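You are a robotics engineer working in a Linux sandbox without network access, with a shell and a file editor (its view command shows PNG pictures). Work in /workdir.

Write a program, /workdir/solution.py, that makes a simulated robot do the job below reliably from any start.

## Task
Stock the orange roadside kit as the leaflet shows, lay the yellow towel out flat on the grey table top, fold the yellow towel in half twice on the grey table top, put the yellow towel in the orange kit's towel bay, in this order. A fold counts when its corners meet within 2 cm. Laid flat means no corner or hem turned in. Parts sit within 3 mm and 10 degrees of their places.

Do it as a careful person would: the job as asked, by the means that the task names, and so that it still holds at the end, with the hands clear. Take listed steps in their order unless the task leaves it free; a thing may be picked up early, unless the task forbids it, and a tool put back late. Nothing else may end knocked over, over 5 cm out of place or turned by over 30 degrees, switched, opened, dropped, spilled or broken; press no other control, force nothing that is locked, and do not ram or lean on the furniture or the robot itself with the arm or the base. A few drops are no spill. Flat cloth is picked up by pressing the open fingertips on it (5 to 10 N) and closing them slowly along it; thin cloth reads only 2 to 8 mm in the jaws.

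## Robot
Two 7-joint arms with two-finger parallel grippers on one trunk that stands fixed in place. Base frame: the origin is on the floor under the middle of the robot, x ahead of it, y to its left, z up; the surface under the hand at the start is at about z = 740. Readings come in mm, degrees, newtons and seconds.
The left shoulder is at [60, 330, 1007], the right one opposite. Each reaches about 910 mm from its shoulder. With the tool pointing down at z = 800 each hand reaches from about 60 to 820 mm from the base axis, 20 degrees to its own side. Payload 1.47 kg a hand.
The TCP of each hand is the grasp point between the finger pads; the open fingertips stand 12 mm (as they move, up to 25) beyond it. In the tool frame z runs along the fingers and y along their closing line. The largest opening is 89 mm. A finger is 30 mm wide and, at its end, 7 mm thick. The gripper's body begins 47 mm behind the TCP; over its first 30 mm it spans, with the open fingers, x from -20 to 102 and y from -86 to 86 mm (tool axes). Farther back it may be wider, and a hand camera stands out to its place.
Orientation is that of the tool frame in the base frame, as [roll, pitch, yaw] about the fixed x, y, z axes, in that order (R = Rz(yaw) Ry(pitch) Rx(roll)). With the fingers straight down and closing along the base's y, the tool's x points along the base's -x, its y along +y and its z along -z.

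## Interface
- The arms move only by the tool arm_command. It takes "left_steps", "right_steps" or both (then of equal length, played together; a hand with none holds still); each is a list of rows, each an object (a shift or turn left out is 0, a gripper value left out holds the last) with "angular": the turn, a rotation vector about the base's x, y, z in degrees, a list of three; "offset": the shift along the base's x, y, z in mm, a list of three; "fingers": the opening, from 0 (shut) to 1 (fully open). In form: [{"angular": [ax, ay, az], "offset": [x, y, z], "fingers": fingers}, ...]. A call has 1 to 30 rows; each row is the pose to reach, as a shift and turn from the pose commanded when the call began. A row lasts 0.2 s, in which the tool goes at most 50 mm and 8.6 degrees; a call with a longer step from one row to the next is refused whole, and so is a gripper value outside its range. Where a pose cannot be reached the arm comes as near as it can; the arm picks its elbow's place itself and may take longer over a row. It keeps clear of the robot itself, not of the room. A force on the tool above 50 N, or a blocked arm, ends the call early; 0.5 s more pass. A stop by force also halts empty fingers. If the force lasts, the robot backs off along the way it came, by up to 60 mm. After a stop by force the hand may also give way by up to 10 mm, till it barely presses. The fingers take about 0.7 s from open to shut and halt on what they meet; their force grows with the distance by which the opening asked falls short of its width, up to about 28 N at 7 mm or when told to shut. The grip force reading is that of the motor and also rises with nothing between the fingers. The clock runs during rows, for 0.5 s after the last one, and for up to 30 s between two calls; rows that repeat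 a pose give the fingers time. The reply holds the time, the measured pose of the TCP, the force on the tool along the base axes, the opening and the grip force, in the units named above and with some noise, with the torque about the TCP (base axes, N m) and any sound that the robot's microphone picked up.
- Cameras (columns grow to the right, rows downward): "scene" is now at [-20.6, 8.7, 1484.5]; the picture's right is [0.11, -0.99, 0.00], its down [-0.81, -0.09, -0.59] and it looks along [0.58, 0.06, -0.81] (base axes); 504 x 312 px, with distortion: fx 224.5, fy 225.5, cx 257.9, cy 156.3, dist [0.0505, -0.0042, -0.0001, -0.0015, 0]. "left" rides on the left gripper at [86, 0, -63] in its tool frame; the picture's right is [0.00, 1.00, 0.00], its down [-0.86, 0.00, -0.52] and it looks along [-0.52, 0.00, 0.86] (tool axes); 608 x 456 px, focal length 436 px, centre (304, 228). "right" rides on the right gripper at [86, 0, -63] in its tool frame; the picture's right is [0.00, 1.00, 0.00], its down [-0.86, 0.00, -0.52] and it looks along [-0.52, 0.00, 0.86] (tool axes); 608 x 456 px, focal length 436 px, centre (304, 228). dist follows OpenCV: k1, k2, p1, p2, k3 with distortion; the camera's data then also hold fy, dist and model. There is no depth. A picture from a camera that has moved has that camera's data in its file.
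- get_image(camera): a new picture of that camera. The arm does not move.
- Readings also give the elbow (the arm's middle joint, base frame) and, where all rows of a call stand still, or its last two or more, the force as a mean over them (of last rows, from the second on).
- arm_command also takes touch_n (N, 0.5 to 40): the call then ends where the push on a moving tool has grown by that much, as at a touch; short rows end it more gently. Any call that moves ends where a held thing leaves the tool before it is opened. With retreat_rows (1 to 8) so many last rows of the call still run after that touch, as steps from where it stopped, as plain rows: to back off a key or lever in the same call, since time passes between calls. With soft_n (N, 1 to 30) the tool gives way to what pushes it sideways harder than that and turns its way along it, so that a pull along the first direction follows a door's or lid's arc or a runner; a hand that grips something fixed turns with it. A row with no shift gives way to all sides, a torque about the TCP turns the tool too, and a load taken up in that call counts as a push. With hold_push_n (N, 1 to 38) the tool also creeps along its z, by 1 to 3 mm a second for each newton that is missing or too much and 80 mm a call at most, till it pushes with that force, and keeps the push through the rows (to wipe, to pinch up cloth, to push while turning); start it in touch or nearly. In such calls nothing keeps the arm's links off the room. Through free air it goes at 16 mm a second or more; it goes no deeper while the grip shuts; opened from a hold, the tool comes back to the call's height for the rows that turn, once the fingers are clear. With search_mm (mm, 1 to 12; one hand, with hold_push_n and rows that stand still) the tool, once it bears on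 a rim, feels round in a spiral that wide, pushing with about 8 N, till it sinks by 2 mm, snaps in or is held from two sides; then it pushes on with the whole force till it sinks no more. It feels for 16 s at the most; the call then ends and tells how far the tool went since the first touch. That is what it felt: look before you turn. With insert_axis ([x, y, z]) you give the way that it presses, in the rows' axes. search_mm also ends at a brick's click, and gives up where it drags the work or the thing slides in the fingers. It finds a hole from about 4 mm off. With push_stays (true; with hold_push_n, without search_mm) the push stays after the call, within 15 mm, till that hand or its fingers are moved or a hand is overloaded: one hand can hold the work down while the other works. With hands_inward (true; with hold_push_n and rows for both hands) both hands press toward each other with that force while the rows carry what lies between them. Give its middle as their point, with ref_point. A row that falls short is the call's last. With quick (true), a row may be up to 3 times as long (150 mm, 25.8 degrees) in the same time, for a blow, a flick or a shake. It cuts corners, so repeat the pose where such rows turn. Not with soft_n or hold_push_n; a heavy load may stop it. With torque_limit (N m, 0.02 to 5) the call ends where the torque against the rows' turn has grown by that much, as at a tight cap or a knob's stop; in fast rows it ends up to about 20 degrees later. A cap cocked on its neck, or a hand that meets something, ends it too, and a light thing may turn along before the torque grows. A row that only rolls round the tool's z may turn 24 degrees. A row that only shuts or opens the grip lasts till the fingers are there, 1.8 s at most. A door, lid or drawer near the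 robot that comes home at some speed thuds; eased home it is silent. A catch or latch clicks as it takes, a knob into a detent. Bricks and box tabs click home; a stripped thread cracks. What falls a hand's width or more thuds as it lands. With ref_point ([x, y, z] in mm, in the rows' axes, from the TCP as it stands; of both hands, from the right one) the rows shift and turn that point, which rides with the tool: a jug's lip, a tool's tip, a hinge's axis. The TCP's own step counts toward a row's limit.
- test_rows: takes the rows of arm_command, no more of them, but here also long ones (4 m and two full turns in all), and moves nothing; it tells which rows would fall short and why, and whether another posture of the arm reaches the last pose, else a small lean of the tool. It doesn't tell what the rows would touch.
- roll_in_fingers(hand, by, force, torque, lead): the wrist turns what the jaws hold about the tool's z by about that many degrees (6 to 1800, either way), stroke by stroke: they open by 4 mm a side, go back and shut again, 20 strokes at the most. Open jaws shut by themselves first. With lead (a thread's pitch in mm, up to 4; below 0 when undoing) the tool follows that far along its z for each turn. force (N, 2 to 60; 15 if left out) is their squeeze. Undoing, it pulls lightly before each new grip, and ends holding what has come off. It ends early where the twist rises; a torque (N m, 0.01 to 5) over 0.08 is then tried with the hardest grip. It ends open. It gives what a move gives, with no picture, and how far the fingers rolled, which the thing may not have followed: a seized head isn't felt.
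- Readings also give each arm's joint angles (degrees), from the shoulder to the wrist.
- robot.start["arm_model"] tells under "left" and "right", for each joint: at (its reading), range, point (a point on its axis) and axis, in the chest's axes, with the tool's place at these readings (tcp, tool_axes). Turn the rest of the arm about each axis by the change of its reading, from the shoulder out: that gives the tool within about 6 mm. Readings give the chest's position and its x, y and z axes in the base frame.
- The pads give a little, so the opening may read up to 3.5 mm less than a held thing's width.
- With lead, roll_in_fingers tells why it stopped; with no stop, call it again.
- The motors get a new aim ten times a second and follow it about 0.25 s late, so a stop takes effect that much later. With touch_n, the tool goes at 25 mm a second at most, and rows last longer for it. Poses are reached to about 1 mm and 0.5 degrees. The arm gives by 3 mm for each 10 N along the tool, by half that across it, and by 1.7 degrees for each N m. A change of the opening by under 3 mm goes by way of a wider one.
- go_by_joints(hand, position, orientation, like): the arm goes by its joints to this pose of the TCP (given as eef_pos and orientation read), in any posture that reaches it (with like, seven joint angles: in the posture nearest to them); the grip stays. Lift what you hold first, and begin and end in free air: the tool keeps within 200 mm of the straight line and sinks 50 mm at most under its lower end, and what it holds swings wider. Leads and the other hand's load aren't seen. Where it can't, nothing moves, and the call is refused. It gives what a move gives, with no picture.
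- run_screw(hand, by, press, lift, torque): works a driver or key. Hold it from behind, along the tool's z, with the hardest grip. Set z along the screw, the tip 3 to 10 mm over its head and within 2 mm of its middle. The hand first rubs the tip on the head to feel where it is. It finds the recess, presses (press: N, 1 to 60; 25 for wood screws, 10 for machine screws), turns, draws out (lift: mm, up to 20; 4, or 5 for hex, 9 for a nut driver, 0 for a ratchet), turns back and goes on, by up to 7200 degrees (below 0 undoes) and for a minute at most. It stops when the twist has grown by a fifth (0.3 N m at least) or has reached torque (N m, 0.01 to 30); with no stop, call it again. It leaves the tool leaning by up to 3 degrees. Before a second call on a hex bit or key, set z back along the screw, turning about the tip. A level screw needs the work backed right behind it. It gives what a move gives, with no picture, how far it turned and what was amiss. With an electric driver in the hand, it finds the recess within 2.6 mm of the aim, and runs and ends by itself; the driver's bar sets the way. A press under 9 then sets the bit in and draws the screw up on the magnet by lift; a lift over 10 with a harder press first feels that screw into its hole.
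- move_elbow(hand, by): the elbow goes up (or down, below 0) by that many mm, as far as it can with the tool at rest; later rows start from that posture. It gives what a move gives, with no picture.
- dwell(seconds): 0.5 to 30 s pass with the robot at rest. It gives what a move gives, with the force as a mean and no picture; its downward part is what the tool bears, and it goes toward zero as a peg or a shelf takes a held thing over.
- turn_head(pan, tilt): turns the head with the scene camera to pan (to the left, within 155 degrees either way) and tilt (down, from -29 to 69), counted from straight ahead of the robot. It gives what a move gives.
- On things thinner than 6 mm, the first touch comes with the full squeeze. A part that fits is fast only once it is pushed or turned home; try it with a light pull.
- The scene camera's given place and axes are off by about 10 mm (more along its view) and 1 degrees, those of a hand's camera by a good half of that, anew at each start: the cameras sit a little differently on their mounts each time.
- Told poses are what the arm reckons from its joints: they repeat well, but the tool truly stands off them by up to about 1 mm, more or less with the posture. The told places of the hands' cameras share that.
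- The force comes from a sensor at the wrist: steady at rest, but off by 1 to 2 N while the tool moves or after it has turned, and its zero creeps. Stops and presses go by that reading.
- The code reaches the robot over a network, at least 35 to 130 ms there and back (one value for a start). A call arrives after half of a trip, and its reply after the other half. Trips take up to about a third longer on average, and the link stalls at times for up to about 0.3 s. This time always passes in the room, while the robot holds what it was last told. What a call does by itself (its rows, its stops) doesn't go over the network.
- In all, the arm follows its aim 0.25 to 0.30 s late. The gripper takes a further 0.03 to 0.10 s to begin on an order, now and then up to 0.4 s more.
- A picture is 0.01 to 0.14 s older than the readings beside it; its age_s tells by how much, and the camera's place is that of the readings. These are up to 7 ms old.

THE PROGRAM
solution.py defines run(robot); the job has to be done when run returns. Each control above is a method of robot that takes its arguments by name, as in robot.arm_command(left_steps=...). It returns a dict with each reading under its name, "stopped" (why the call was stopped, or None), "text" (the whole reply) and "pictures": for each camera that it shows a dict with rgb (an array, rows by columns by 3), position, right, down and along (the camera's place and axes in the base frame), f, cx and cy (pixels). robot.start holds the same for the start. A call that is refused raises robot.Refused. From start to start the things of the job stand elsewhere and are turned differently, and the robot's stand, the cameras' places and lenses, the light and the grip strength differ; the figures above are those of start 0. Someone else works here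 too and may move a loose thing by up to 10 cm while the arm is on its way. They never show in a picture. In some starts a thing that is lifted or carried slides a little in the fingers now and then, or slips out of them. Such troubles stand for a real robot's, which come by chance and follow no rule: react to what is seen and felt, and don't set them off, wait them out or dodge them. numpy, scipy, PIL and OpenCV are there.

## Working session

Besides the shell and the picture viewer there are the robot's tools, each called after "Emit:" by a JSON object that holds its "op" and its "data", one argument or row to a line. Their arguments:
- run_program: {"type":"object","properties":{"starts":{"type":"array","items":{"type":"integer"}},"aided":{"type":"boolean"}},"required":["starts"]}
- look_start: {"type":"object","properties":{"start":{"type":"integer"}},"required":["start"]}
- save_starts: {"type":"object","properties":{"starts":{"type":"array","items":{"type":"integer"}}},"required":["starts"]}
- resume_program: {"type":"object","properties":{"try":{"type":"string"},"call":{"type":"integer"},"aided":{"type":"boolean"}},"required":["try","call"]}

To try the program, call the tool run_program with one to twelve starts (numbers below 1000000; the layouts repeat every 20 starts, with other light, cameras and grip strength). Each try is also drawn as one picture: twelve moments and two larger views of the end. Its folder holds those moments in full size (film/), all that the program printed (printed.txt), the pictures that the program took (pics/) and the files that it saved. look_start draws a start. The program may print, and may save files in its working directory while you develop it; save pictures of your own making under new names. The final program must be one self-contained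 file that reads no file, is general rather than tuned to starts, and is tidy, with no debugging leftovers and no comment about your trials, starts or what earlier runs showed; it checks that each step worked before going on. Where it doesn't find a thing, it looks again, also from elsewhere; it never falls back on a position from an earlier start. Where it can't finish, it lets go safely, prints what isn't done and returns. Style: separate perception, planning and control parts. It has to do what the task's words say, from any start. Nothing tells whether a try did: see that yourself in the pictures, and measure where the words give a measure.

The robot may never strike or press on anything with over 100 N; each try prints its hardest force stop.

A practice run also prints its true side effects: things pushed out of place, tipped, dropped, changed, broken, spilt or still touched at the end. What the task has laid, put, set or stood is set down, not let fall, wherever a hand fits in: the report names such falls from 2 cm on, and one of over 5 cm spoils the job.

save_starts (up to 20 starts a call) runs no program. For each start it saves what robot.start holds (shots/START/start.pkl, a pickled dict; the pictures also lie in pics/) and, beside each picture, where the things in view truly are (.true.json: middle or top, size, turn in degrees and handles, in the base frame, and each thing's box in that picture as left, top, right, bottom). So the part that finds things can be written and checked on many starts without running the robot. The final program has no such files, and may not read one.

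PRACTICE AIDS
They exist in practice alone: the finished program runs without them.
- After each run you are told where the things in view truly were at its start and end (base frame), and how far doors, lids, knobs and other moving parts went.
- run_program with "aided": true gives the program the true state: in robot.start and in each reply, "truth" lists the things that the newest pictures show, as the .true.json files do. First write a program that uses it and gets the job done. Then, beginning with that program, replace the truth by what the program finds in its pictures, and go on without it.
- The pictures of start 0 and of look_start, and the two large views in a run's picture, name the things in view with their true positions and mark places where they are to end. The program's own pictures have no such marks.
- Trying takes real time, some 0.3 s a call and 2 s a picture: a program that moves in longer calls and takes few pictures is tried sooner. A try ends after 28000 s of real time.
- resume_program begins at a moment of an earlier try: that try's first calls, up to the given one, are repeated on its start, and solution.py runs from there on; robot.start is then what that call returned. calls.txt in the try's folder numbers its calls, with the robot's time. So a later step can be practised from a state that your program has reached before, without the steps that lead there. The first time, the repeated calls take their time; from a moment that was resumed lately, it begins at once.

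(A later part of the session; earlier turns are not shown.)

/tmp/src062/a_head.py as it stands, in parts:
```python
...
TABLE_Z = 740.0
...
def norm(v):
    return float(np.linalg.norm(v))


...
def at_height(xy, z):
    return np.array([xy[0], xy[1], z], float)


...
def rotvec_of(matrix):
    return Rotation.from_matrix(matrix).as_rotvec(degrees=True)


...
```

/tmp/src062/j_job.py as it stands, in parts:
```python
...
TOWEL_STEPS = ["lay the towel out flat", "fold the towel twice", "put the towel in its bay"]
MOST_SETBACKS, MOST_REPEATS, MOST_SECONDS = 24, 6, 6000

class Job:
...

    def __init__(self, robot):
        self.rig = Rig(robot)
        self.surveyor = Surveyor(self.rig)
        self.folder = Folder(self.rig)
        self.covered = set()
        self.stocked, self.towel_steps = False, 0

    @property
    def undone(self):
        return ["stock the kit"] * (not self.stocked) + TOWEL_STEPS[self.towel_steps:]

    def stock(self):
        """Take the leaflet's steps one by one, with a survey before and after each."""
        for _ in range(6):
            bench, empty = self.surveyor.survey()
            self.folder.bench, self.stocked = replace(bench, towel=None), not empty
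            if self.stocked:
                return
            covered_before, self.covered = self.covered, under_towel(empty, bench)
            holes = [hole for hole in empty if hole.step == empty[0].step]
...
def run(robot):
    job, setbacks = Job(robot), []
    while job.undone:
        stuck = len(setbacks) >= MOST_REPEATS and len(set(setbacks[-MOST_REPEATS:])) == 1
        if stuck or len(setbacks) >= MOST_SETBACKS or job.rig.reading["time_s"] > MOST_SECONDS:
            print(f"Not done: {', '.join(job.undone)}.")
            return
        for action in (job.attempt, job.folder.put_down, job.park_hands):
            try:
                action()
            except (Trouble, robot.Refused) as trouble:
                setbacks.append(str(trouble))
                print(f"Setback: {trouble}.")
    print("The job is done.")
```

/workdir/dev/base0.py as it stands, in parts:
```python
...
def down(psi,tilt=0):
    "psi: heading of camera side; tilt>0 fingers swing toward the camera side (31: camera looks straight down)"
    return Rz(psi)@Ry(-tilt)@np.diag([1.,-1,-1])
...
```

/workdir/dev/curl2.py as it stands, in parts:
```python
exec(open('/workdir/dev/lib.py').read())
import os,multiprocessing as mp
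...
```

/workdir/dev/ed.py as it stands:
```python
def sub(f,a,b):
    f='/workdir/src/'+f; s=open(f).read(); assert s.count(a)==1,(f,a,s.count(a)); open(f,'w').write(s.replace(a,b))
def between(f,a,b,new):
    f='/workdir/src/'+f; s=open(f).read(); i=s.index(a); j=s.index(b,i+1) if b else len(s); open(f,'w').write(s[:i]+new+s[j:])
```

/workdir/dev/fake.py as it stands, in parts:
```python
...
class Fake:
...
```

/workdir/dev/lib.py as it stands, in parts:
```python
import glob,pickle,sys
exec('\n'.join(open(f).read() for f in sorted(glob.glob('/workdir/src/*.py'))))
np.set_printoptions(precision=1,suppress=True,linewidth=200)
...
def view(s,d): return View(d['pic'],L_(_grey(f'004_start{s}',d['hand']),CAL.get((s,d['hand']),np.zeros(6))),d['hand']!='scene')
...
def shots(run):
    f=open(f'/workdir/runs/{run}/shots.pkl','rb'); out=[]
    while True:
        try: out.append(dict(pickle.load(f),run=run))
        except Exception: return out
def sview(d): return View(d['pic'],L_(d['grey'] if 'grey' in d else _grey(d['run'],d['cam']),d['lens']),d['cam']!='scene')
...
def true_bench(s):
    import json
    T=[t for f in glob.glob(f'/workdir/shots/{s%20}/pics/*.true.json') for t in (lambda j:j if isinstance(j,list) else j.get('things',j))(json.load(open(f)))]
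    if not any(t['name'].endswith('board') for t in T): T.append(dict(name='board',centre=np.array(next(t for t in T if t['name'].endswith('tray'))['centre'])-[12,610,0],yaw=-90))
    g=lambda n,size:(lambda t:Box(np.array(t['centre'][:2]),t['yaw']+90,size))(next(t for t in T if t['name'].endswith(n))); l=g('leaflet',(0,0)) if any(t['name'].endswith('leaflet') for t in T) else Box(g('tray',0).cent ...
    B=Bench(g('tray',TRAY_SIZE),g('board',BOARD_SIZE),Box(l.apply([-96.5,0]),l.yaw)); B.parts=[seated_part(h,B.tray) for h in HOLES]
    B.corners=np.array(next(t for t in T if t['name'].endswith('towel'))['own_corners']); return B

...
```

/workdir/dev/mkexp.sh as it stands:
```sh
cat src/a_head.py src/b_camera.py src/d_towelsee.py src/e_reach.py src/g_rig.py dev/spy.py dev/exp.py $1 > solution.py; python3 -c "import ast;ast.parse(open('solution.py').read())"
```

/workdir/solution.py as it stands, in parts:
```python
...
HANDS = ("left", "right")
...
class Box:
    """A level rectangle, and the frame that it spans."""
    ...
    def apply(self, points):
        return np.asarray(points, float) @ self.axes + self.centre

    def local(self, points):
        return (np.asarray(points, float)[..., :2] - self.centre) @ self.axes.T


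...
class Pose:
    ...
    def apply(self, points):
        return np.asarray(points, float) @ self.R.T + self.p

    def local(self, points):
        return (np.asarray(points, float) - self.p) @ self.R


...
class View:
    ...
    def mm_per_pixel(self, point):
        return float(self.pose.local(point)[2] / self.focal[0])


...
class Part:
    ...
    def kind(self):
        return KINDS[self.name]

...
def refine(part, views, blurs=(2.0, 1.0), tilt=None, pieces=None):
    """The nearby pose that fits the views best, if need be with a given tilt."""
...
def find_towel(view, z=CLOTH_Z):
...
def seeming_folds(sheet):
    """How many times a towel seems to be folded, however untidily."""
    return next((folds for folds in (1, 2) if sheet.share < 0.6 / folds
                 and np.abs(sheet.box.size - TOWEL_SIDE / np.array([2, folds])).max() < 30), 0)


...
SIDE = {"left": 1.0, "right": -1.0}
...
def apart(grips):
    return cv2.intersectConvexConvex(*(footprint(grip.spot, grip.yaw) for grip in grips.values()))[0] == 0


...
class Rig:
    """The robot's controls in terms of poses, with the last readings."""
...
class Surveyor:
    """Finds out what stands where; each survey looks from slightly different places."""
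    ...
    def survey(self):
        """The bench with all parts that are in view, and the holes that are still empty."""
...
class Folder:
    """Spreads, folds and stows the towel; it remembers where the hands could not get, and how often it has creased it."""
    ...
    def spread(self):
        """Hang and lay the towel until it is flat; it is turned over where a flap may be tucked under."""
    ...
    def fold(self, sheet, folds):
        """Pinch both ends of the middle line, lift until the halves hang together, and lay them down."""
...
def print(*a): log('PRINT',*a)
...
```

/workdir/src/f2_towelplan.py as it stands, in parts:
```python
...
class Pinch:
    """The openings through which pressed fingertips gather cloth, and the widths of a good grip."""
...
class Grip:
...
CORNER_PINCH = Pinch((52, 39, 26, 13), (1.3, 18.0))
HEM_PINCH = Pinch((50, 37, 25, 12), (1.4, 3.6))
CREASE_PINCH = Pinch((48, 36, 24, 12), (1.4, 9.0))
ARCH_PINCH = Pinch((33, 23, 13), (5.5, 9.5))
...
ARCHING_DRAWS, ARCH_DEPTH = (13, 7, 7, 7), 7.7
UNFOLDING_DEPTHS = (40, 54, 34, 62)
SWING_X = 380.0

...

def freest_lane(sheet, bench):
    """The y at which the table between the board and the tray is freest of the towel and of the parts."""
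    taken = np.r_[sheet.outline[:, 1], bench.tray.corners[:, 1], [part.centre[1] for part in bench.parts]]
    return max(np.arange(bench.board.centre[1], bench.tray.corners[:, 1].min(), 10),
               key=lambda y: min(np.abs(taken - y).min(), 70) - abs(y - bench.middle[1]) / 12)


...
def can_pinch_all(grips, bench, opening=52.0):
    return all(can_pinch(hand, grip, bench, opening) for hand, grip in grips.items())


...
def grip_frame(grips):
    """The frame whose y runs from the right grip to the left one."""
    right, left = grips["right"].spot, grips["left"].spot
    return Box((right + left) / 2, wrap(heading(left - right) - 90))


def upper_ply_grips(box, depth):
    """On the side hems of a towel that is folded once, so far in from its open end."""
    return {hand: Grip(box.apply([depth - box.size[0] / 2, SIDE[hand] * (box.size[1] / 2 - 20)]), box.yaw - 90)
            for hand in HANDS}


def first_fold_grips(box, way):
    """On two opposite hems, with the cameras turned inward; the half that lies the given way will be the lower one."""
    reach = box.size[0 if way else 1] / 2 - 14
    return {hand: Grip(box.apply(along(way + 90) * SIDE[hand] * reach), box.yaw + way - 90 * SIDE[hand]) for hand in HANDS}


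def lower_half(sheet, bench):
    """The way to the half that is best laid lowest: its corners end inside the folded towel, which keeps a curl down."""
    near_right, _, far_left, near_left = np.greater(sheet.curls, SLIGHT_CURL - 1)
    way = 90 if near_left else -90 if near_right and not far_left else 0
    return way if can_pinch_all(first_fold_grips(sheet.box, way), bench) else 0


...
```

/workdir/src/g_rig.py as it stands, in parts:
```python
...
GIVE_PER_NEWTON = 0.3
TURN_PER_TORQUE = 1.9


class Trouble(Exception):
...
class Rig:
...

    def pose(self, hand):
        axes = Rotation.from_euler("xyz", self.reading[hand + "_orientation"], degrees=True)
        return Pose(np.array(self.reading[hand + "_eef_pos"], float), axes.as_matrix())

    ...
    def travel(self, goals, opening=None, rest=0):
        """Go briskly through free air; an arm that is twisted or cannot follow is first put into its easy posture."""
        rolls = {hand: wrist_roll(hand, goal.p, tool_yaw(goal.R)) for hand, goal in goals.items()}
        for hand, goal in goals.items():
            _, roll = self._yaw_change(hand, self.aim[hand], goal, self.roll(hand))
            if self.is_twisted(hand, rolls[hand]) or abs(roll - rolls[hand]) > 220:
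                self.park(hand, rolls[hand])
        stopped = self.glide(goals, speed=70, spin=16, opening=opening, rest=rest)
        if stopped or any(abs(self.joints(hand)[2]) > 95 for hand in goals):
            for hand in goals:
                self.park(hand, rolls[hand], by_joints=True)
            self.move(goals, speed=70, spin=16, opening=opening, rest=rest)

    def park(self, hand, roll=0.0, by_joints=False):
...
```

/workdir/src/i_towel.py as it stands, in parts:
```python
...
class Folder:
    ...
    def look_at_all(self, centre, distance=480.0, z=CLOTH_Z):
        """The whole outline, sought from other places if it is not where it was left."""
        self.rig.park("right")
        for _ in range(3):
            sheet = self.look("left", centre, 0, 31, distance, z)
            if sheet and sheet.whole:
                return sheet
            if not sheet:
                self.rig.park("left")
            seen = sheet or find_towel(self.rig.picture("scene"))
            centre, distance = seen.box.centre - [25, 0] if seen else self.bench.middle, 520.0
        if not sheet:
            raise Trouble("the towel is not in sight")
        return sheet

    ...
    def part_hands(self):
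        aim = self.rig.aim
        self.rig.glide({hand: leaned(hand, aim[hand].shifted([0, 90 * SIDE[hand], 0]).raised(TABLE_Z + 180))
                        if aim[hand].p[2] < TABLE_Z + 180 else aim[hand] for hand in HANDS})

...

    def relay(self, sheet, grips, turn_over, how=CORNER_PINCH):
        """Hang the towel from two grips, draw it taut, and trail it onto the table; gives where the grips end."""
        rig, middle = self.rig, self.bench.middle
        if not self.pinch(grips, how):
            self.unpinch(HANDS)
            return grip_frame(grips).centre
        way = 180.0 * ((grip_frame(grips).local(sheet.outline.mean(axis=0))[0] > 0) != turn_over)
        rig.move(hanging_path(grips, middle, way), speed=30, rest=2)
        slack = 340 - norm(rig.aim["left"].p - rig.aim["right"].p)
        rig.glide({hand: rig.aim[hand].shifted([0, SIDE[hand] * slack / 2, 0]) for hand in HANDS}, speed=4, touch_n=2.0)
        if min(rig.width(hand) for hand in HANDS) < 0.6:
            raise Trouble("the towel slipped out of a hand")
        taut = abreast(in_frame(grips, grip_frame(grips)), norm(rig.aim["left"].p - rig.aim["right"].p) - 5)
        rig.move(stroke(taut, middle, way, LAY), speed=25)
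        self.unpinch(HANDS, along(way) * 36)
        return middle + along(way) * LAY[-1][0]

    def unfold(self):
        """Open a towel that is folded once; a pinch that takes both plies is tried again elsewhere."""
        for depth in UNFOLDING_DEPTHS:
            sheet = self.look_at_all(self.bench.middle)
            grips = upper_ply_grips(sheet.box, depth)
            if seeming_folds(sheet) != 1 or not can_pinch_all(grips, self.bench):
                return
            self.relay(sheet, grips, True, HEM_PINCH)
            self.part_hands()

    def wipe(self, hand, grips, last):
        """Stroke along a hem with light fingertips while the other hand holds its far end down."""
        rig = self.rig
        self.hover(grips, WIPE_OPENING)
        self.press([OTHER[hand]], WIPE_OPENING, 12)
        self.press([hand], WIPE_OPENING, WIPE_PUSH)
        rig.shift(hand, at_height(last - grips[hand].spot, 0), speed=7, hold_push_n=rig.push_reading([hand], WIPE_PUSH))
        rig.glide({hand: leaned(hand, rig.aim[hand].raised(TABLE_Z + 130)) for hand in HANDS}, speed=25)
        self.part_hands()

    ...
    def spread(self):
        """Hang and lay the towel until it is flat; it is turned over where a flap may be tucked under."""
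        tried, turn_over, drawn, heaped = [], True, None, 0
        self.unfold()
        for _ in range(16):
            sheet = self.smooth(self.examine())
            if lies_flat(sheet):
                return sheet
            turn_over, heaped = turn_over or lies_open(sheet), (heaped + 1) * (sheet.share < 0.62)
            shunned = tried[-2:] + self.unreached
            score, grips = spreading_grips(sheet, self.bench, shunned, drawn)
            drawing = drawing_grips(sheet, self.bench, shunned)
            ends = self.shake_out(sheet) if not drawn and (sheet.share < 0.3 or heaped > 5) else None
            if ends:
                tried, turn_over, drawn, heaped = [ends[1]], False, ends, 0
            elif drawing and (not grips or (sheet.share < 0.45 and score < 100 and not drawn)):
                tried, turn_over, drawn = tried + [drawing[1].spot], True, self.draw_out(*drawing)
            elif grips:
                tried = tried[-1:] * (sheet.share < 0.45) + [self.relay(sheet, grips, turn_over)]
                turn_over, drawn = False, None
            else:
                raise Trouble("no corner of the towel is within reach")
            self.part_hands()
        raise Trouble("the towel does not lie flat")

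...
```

View /tmp/m.png

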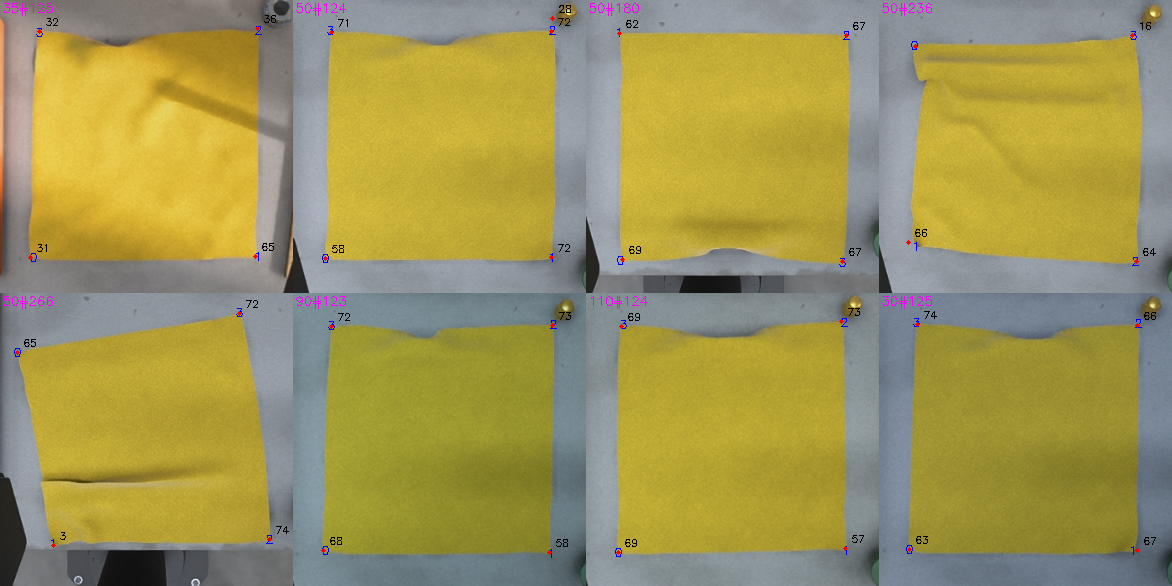

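```bash
cd /workdir && python - <<'E'
exec(open('/workdir/dev/ed.py').read())
sub('g_rig.py','''> 220:
                self.park(hand, rolls[hand])''','''> 220:
                self.park(hand, rolls[hand], by_joints=True)''')
sub('g_rig.py','TURN_PER_TORQUE = 1.9\n','TURN_PER_TORQUE = 1.9\nMOST_SECONDS = 2400\n')
sub('g_rig.py','''    def pose(self, hand):''','''    @property
    def is_late(self):
        return self.reading["time_s"] > MOST_SECONDS

    def pose(self, hand):''')
sub('j_job.py','MOST_SETBACKS, MOST_REPEATS, MOST_SECONDS = 24, 6, 6000','MOST_SETBACKS, MOST_REPEATS = 24, 6')
sub('j_job.py','job.rig.reading["time_s"] > MOST_SECONDS','job.rig.is_late')
f='f2_towelplan.py'
sub(f,'UNFOLDING_DEPTHS = (40, 54, 34, 62)\n','UNFOLDING_PLACES = ((88, 44, -90), (18, 40, 0), (74, 18, -90))\n')
sub(f,'CREASE_PINCH = ','UPPER_PLY_PINCH = Pinch((48, 36, 24, 12), (1.3, 4.0))\nCREASE_PINCH = ')
sub(f,'SLIGHT_CURL - 1','SLIGHT_CURL')
between(f,'def upper_ply_grips','def first_fold_grips','''def upper_ply_grips(box, depth, inset, yaw):
    """On a towel that is folded once, so far in from its open end and from its sides."""
    return {hand: Grip(box.apply([depth - box.size[0] / 2, SIDE[hand] * (box.size[1] / 2 - inset)]), box.yaw + yaw)
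            for hand in HANDS}


''')
f='i_towel.py'
between(f,'    def unfold(self):','    def wipe(','''    def unfold(self):
        """Open a towel that is folded once by its upper ply alone; gives where the grips ended, if it was folded."""
        ends = []
        for place in UNFOLDING_PLACES:
            sheet = self.look_at_all(self.bench.middle)
            if seeming_folds(sheet) != 1:
                break
            grips = upper_ply_grips(sheet.box, *place)
            if can_pinch_all(grips, self.bench):
                ends = [self.relay(sheet, grips, 0, UPPER_PLY_PINCH)]
                self.part_hands()
        return ends

''')
sub(f,'def relay(self, sheet, grips, turn_over, how=CORNER_PINCH):','def relay(self, grips, way, how=CORNER_PINCH):')
sub(f,'self.relay(sheet, grips, 0, UPPER','self.relay(grips, 0, UPPER')
sub(f,'''        way = 180.0 * ((grip_frame(grips).local(sheet.outline.mean(axis=0))[0] > 0) != turn_over)
''','')
sub(f,'[self.relay(sheet, grips, turn_over)]','[self.relay(grips, laying_way(sheet, grips, turn_over))]')
sub(f,'''        tried, turn_over, drawn, heaped = [], True, None, 0
        self.unfold()
''','''        tried, drawn, heaped = self.unfold(), None, 0
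        turn_over = not tried
''')
sub(f,'''                return sheet
            turn_over, heaped =''','''                return sheet
            if self.rig.is_late:
                break
            turn_over, heaped =''')
sub('f2_towelplan.py','def freest_lane','''def laying_way(sheet, grips, turn_over):
    """The way of the laying stroke that leaves the towel's upper face up, or turns it down."""
    ahead = grip_frame(grips).local(sheet.outline.mean(axis=0))[0] > 0
    return 0 if ahead == turn_over else 180


def freest_lane''')
E
cat src/*.py > solution.py; python -m pyflakes solution.py; awk 'length>125' solution.py | wc -l; cat dev/fake.py | head -50
```

```text
4
"a robot that obeys at once and replays stored pictures; for catching crashes"
class Fake:
    class Refused(Exception): pass
    def __init__(s,pics):
        s.start=pickle.load(open('/workdir/shots/0/start.pkl','rb')); s.r=dict(s.start,stopped=None); s.pics=pics; s.n=0
    def arm_command(s,**k):
        s.n+=1; s.r=dict(s.r)
        for h in HANDS:
            if h+'_steps' in k:
                R=k[h+'_steps']; o=np.array([[0,0,0]]+[r['offset'] for r in R]); assert np.linalg.norm(np.diff(o,axis=0),axis=1).max()<(150 if k.get('quick') else 50)
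                s.r[h+'_eef_pos']=(s.r[h+'_eef_pos']+o[-1]).tolist()
                s.r[h+'_orientation']=(Rotation.from_rotvec(R[-1]['angular'],degrees=True)*Rotation.from_euler('xyz',s.r[h+'_orientation'],degrees=True)).as_euler('xyz',degrees=True).tolist()
                if 'fingers' in R[-1]: s.r[h+'_width']=max(R[-1]['fingers']*89,3)
        return s.r
    def go_by_joints(s,hand,position,orientation,like): s.r=dict(s.r); s.r[hand+'_eef_pos']=position; s.r[hand+'_orientation']=orientation; s.r[hand+'_joint angles']=like; return s.r
    def turn_head(s,**k): return s.r
    def get_image(s,camera): return {'pictures':{camera:s.pics(camera)}}
python3.13: No module named pyflakes
```

```bash
cd /workdir && cat > dev/names.py <<'E'
import ast,builtins,collections,re
src=open('/workdir/solution.py').read(); T=ast.parse(src)
ns={}; exec(src,ns)
import symtable
def walk(t):
    for s in t.get_symbols():
        if s.is_global() and s.is_referenced() and s.get_name() not in ns and not hasattr(builtins,s.get_name()): print('UNDEFINED',s.get_name(),t.get_name())
        if t.get_type()=='function' and s.is_local() and not s.is_referenced() and s.get_name() not in('_','self','.0') and not any(s.get_name() in [x.get_name() for x in c.get_symbols()] for c in t.get_children()): print('unused local',s.get_name(),t.get_name())
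    for c in t.get_children(): walk(c)
walk(symtable.symtable(src,'s','exec'))
C=collections.Counter(re.findall(r'\w+',src))
print('unused:',[n for n in set([x.name for x in ast.walk(T) if isinstance(x,(ast.FunctionDef,ast.ClassDef))]+list(ns)) if C[n]==1 and not n.startswith('__')])
E
python dev/names.py; python - <<'E'
exec(open('/workdir/dev/lib.py').read()); exec(open('/workdir/dev/fake.py').read())
D=shots('063_start130'); L=[d for d in D if d['stack'][-1].startswith('look')]
half=next(d for d in L if d['stack'][0]=='fold:1'); flat=[d for d in L if d['n']<half['n']][-1]; 
for name,d,f in (('unfold',half,lambda F:F.unfold()),('spread',L[2],lambda F:F.spread()),('fold',half,lambda F:F.fold(replace(find_towel(sview(flat)),curls=(9,0,0,0)),1).share),('fold2',half,lambda F:F.fold(find_towel(sview(half)),2))):
    R=Fake(lambda c:d['pic']); rig=Rig(R); F=Folder(rig); F.bench=true_bench(130)
    try: print(name,f(F),R.n)
    except Trouble as e: print(name,'trouble',e,R.n)
for s in range(20):
    B=true_bench(s); box=Box(B.middle+[0,0],0,np.array([147.,294]))
    print([int(can_pinch_all(upper_ply_grips(box,*p),B) and apart(upper_ply_grips(box,*p))) for p in UNFOLDING_PLACES],end='')
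E
awk 'length>125' solution.py
```

```text
UNDEFINED picture top
UNDEFINED hand top
UNDEFINED side top
unused local step grid_over
unused local ticks resample
unused local count ring_points
unused local fit merit
unused local shade likely_places
unused local points likely_places
unused local misalignments fit_part
unused local floor seating
unused local ring tips
unused local curled flaws
unused local span corner_between
unused local shading find_towel
unused local folds by_free_corners
unused local nearest by_corners_near
unused local name loose
unused local boxes corners_of
unused local hand way_between
unused local lean way_between
unused local origin stroke
unused local way stroke
unused local points stroke
unused local slack stroke
unused local splay stroke
unused local grip stroke
unused local stages carrying_path
unused local slack carrying_path
unused local grip carrying_path
unused local frame hanging_path
unused local hang hanging_path
unused local box side_views
unused local legs first_fold_path
unused local span abreast
unused local box in_frame
unused local bench above
unused local height above
unused local box upper_ply_grips
unused local depth upper_ply_grips
unused local inset upper_ply_grips
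unused local yaw upper_ply_grips
unused local reach first_fold_grips
unused local aim rows
unused local rest glide
unused local shift glide
unused local drift bear
unused local offset views
unused local yaw views
unused local tilt views
unused local distance views
unused local near survey
unused local aside survey
unused local far survey
unused local way pinch_strip
unused local draw pinch_strip
unused local aim part_hands
unused local middle put_down
unused local slack relay
unused local rise fold
unused: ['turn_onto']
    blur = float(np.clip(round(0.6 * step / max(view.mm_per_pixel(at_height(guess.centre, TABLE_Z)) for view in views)), 2, 8))
        return np.mean([refine(fit, [view], (1.0, 0.7), way.tilt, way.kind.details).score for view in views]) - way.tilt / 9e3
    nearest = sorted((other for other in bench.parts if other is not part), key=lambda other: norm(other.centre - part.centre))
        return next((k for k, pose in enumerate(path) if k and norm(rotvec_of(pose.R @ self.aim[hand].R.T)) > 160), len(path))
Traceback (most recent call last):
  File "<stdin>", line 2, in <module>
IndexError: list index out of range
```

```bash
cd /workdir && sed -i "/unused local/d" dev/names.py; grep -n -A8 "def turn_onto" src/*.py | cut -c1-140; python - <<'E'
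exec(open('/workdir/dev/lib.py').read()); exec(open('/workdir/dev/fake.py').read())
D=shots('063_start130'); L=[d for d in D if d['stack'] and d['stack'][-1].startswith('look')]
half=next(d for d in L if d['stack'][0]=='fold:1'); flat=[d for d in L if d['n']<half['n']][-1]; 
for name,d,f in (('unfold',half,lambda F:F.unfold()),('spread',L[2],lambda F:F.spread()),('fold',half,lambda F:F.fold(replace(find_towel(sview(flat)),curls=(9,0,0,0)),1).share),('fold2',half,lambda F:F.fold(find_towel(sview(half)),2))):
    R=Fake(lambda c:d['pic']); rig=Rig(R); F=Folder(rig); F.bench=true_bench(130)
    try: print(name,f(F),R.n)
    except Trouble as e: print(name,'trouble',e,R.n)
for s in range(20):
    B=true_bench(s); box=Box(B.middle+[0,0],0,np.array([147.,294]))
    print([int(can_pinch_all(upper_ply_grips(box,*p),B) and apart(upper_ply_grips(box,*p))) for p in UNFOLDING_PLACES],end='')
E
```

```text
src/a_head.py:67:def turn_onto(a, b):
src/a_head.py-68-    """The shortest rotation that takes direction a to direction b."""
src/a_head.py-69-    axis = np.cross(a, b)
src/a_head.py-70-    if norm(axis) < 1e-9:
src/a_head.py-71-        axis = np.cross(a, [1.0, 0.3, 0.1])
src/a_head.py-72-    return turn(unit(axis) * angle_between(a, b))
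src/a_head.py-73-
src/a_head.py-74-
src/a_head.py-75-@dataclass(frozen=True)
unfold [array([556. , -61.5])] 82
spread trouble the towel does not lie flat 549
fold trouble the corners of a fold do not meet 21
fold2 trouble the towel could not be pinched well 39
[1, 1, 1][1, 1, 1][1, 1, 1][1, 1, 1][1, 1, 1][1, 1, 1][1, 1, 1][1, 1, 1][1, 1, 1][1, 1, 1][1, 1, 1][1, 1, 1][1, 1, 1][1, 1, 1][1, 1, 1][1, 1, 1][1, 1, 1][1, 1, 1][1, 1, 1][1, 1, 1]
```

```bash
cd /workdir && python - <<'E'
exec(open('/workdir/dev/ed.py').read())
import glob,os
between('a_head.py','def turn_onto','@dataclass(frozen=True)','')
def anyf(a,b):
    f=[os.path.basename(p) for p in glob.glob('/workdir/src/*.py') if a in open(p).read()]; sub(f[0],a,b)
anyf('''    blur = float(np.clip(round(0.6 * step / max(view.mm_per_pixel(at_height(guess.centre, TABLE_Z)) for view in views)), 2, 8))''','''    pixel = max(view.mm_per_pixel(at_height(guess.centre, TABLE_Z)) for view in views)
    blur = float(np.clip(round(0.6 * step / pixel), 2, 8))''')
anyf('''        return np.mean([refine(fit, [view], (1.0, 0.7), way.tilt, way.kind.details).score for view in views]) - way.tilt / 9e3''','''        scores = [refine(fit, [view], (1.0, 0.7), way.tilt, way.kind.details).score for view in views]
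        return np.mean(scores) - way.tilt / 9e3''')
anyf('''if other is not part), key=lambda other: norm(other.centre - part.centre))''','''if other is not part),
                     key=lambda other: norm(other.centre - part.centre))''')
anyf('''        return next((k for k, pose in enumerate(path) if k and norm(rotvec_of(pose.R @ self.aim[hand].R.T)) > 160), len(path))''','''        turns = (norm(rotvec_of(pose.R @ self.aim[hand].R.T)) for pose in path)
        return next((k for k, angle in enumerate(turns) if k and angle > 160), len(path))''')
E
grep -n -B6 -A14 "    pixel = max" src/*.py | grep -c "pixel\b"; grep -n -B8 -A3 "scores = \[refine" src/*.py | cut -c1-150; cat src/*.py > solution.py; python dev/names.py; rm -rf /tmp/src064; cp -r src /tmp/src064; cp solution.py /tmp/solution064.py
```

```text
2
src/c2_parts.py-156-    leans = settled.score < part.score - 0.025 and abs(settled.tilt - part.tilt) > (12 if settled.tilt > 45 else 6)
src/c2_parts.py-157-    return part if leans else settled
src/c2_parts.py-158-
src/c2_parts.py-159-
src/c2_parts.py-160-def right_way_round(part, views):
src/c2_parts.py-161-    """The part or its reverse, whichever has its details where the views, each taken alone, show them."""
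src/c2_parts.py-162-    def merit(way):
src/c2_parts.py-163-        fit = refine(way, views, tilt=way.tilt, pieces=way.kind.details)
src/c2_parts.py:164:        scores = [refine(fit, [view], (1.0, 0.7), way.tilt, way.kind.details).score for view in views]
src/c2_parts.py-165-        return np.mean(scores) - way.tilt / 9e3
src/c2_parts.py-166-
src/c2_parts.py-167-    return max((part, replace(part, axis=0.0 - part.axis)), key=merit) if part.kind.details else part
UNDEFINED picture top
UNDEFINED hand top
UNDEFINED side top
unused: []
```

```bash
cd /workdir && grep -n "^[A-Z_, ]* = .* for \(picture\|hand\|side\)\|for hand, side\|for picture" solution.py | cut -c1-150 | head; python - <<'E'
exec(open('/workdir/dev/lib.py').read()); exec(open('/workdir/dev/fake.py').read())
D=[d for d in shots('063_start130') if not d['stack']]
it={c:iter([d['pic'] for d in D if d['cam']==c]) for c in('left','right','scene')}
R=Fake(lambda c:next(it[c])); rig=Rig(R)
for d in D: rig.lens[d['cam']].grey=d['grey']
b,e=Surveyor(rig).survey(); print(b.tray.centre,len(e),[p.name for p in b.parts])
E
```

```text
407:LEAFLET = Pattern("orange", np.hstack([border(picture, 8, TABLE_Z + 2, LEAFLET_SLOPE) for picture in LEAFLET_PICTURES]))
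1105:SHOULDER = {hand: np.array([60.0, 330.0 * side, 1007.0]) for hand, side in SIDE.items()}
[471.9 253.6] 8 ['paste bottle', 'penlight', 'grease pot', 'tape roll', 'wheel nut', 'wheel nut', 'wheel nut', 'bearing']
```

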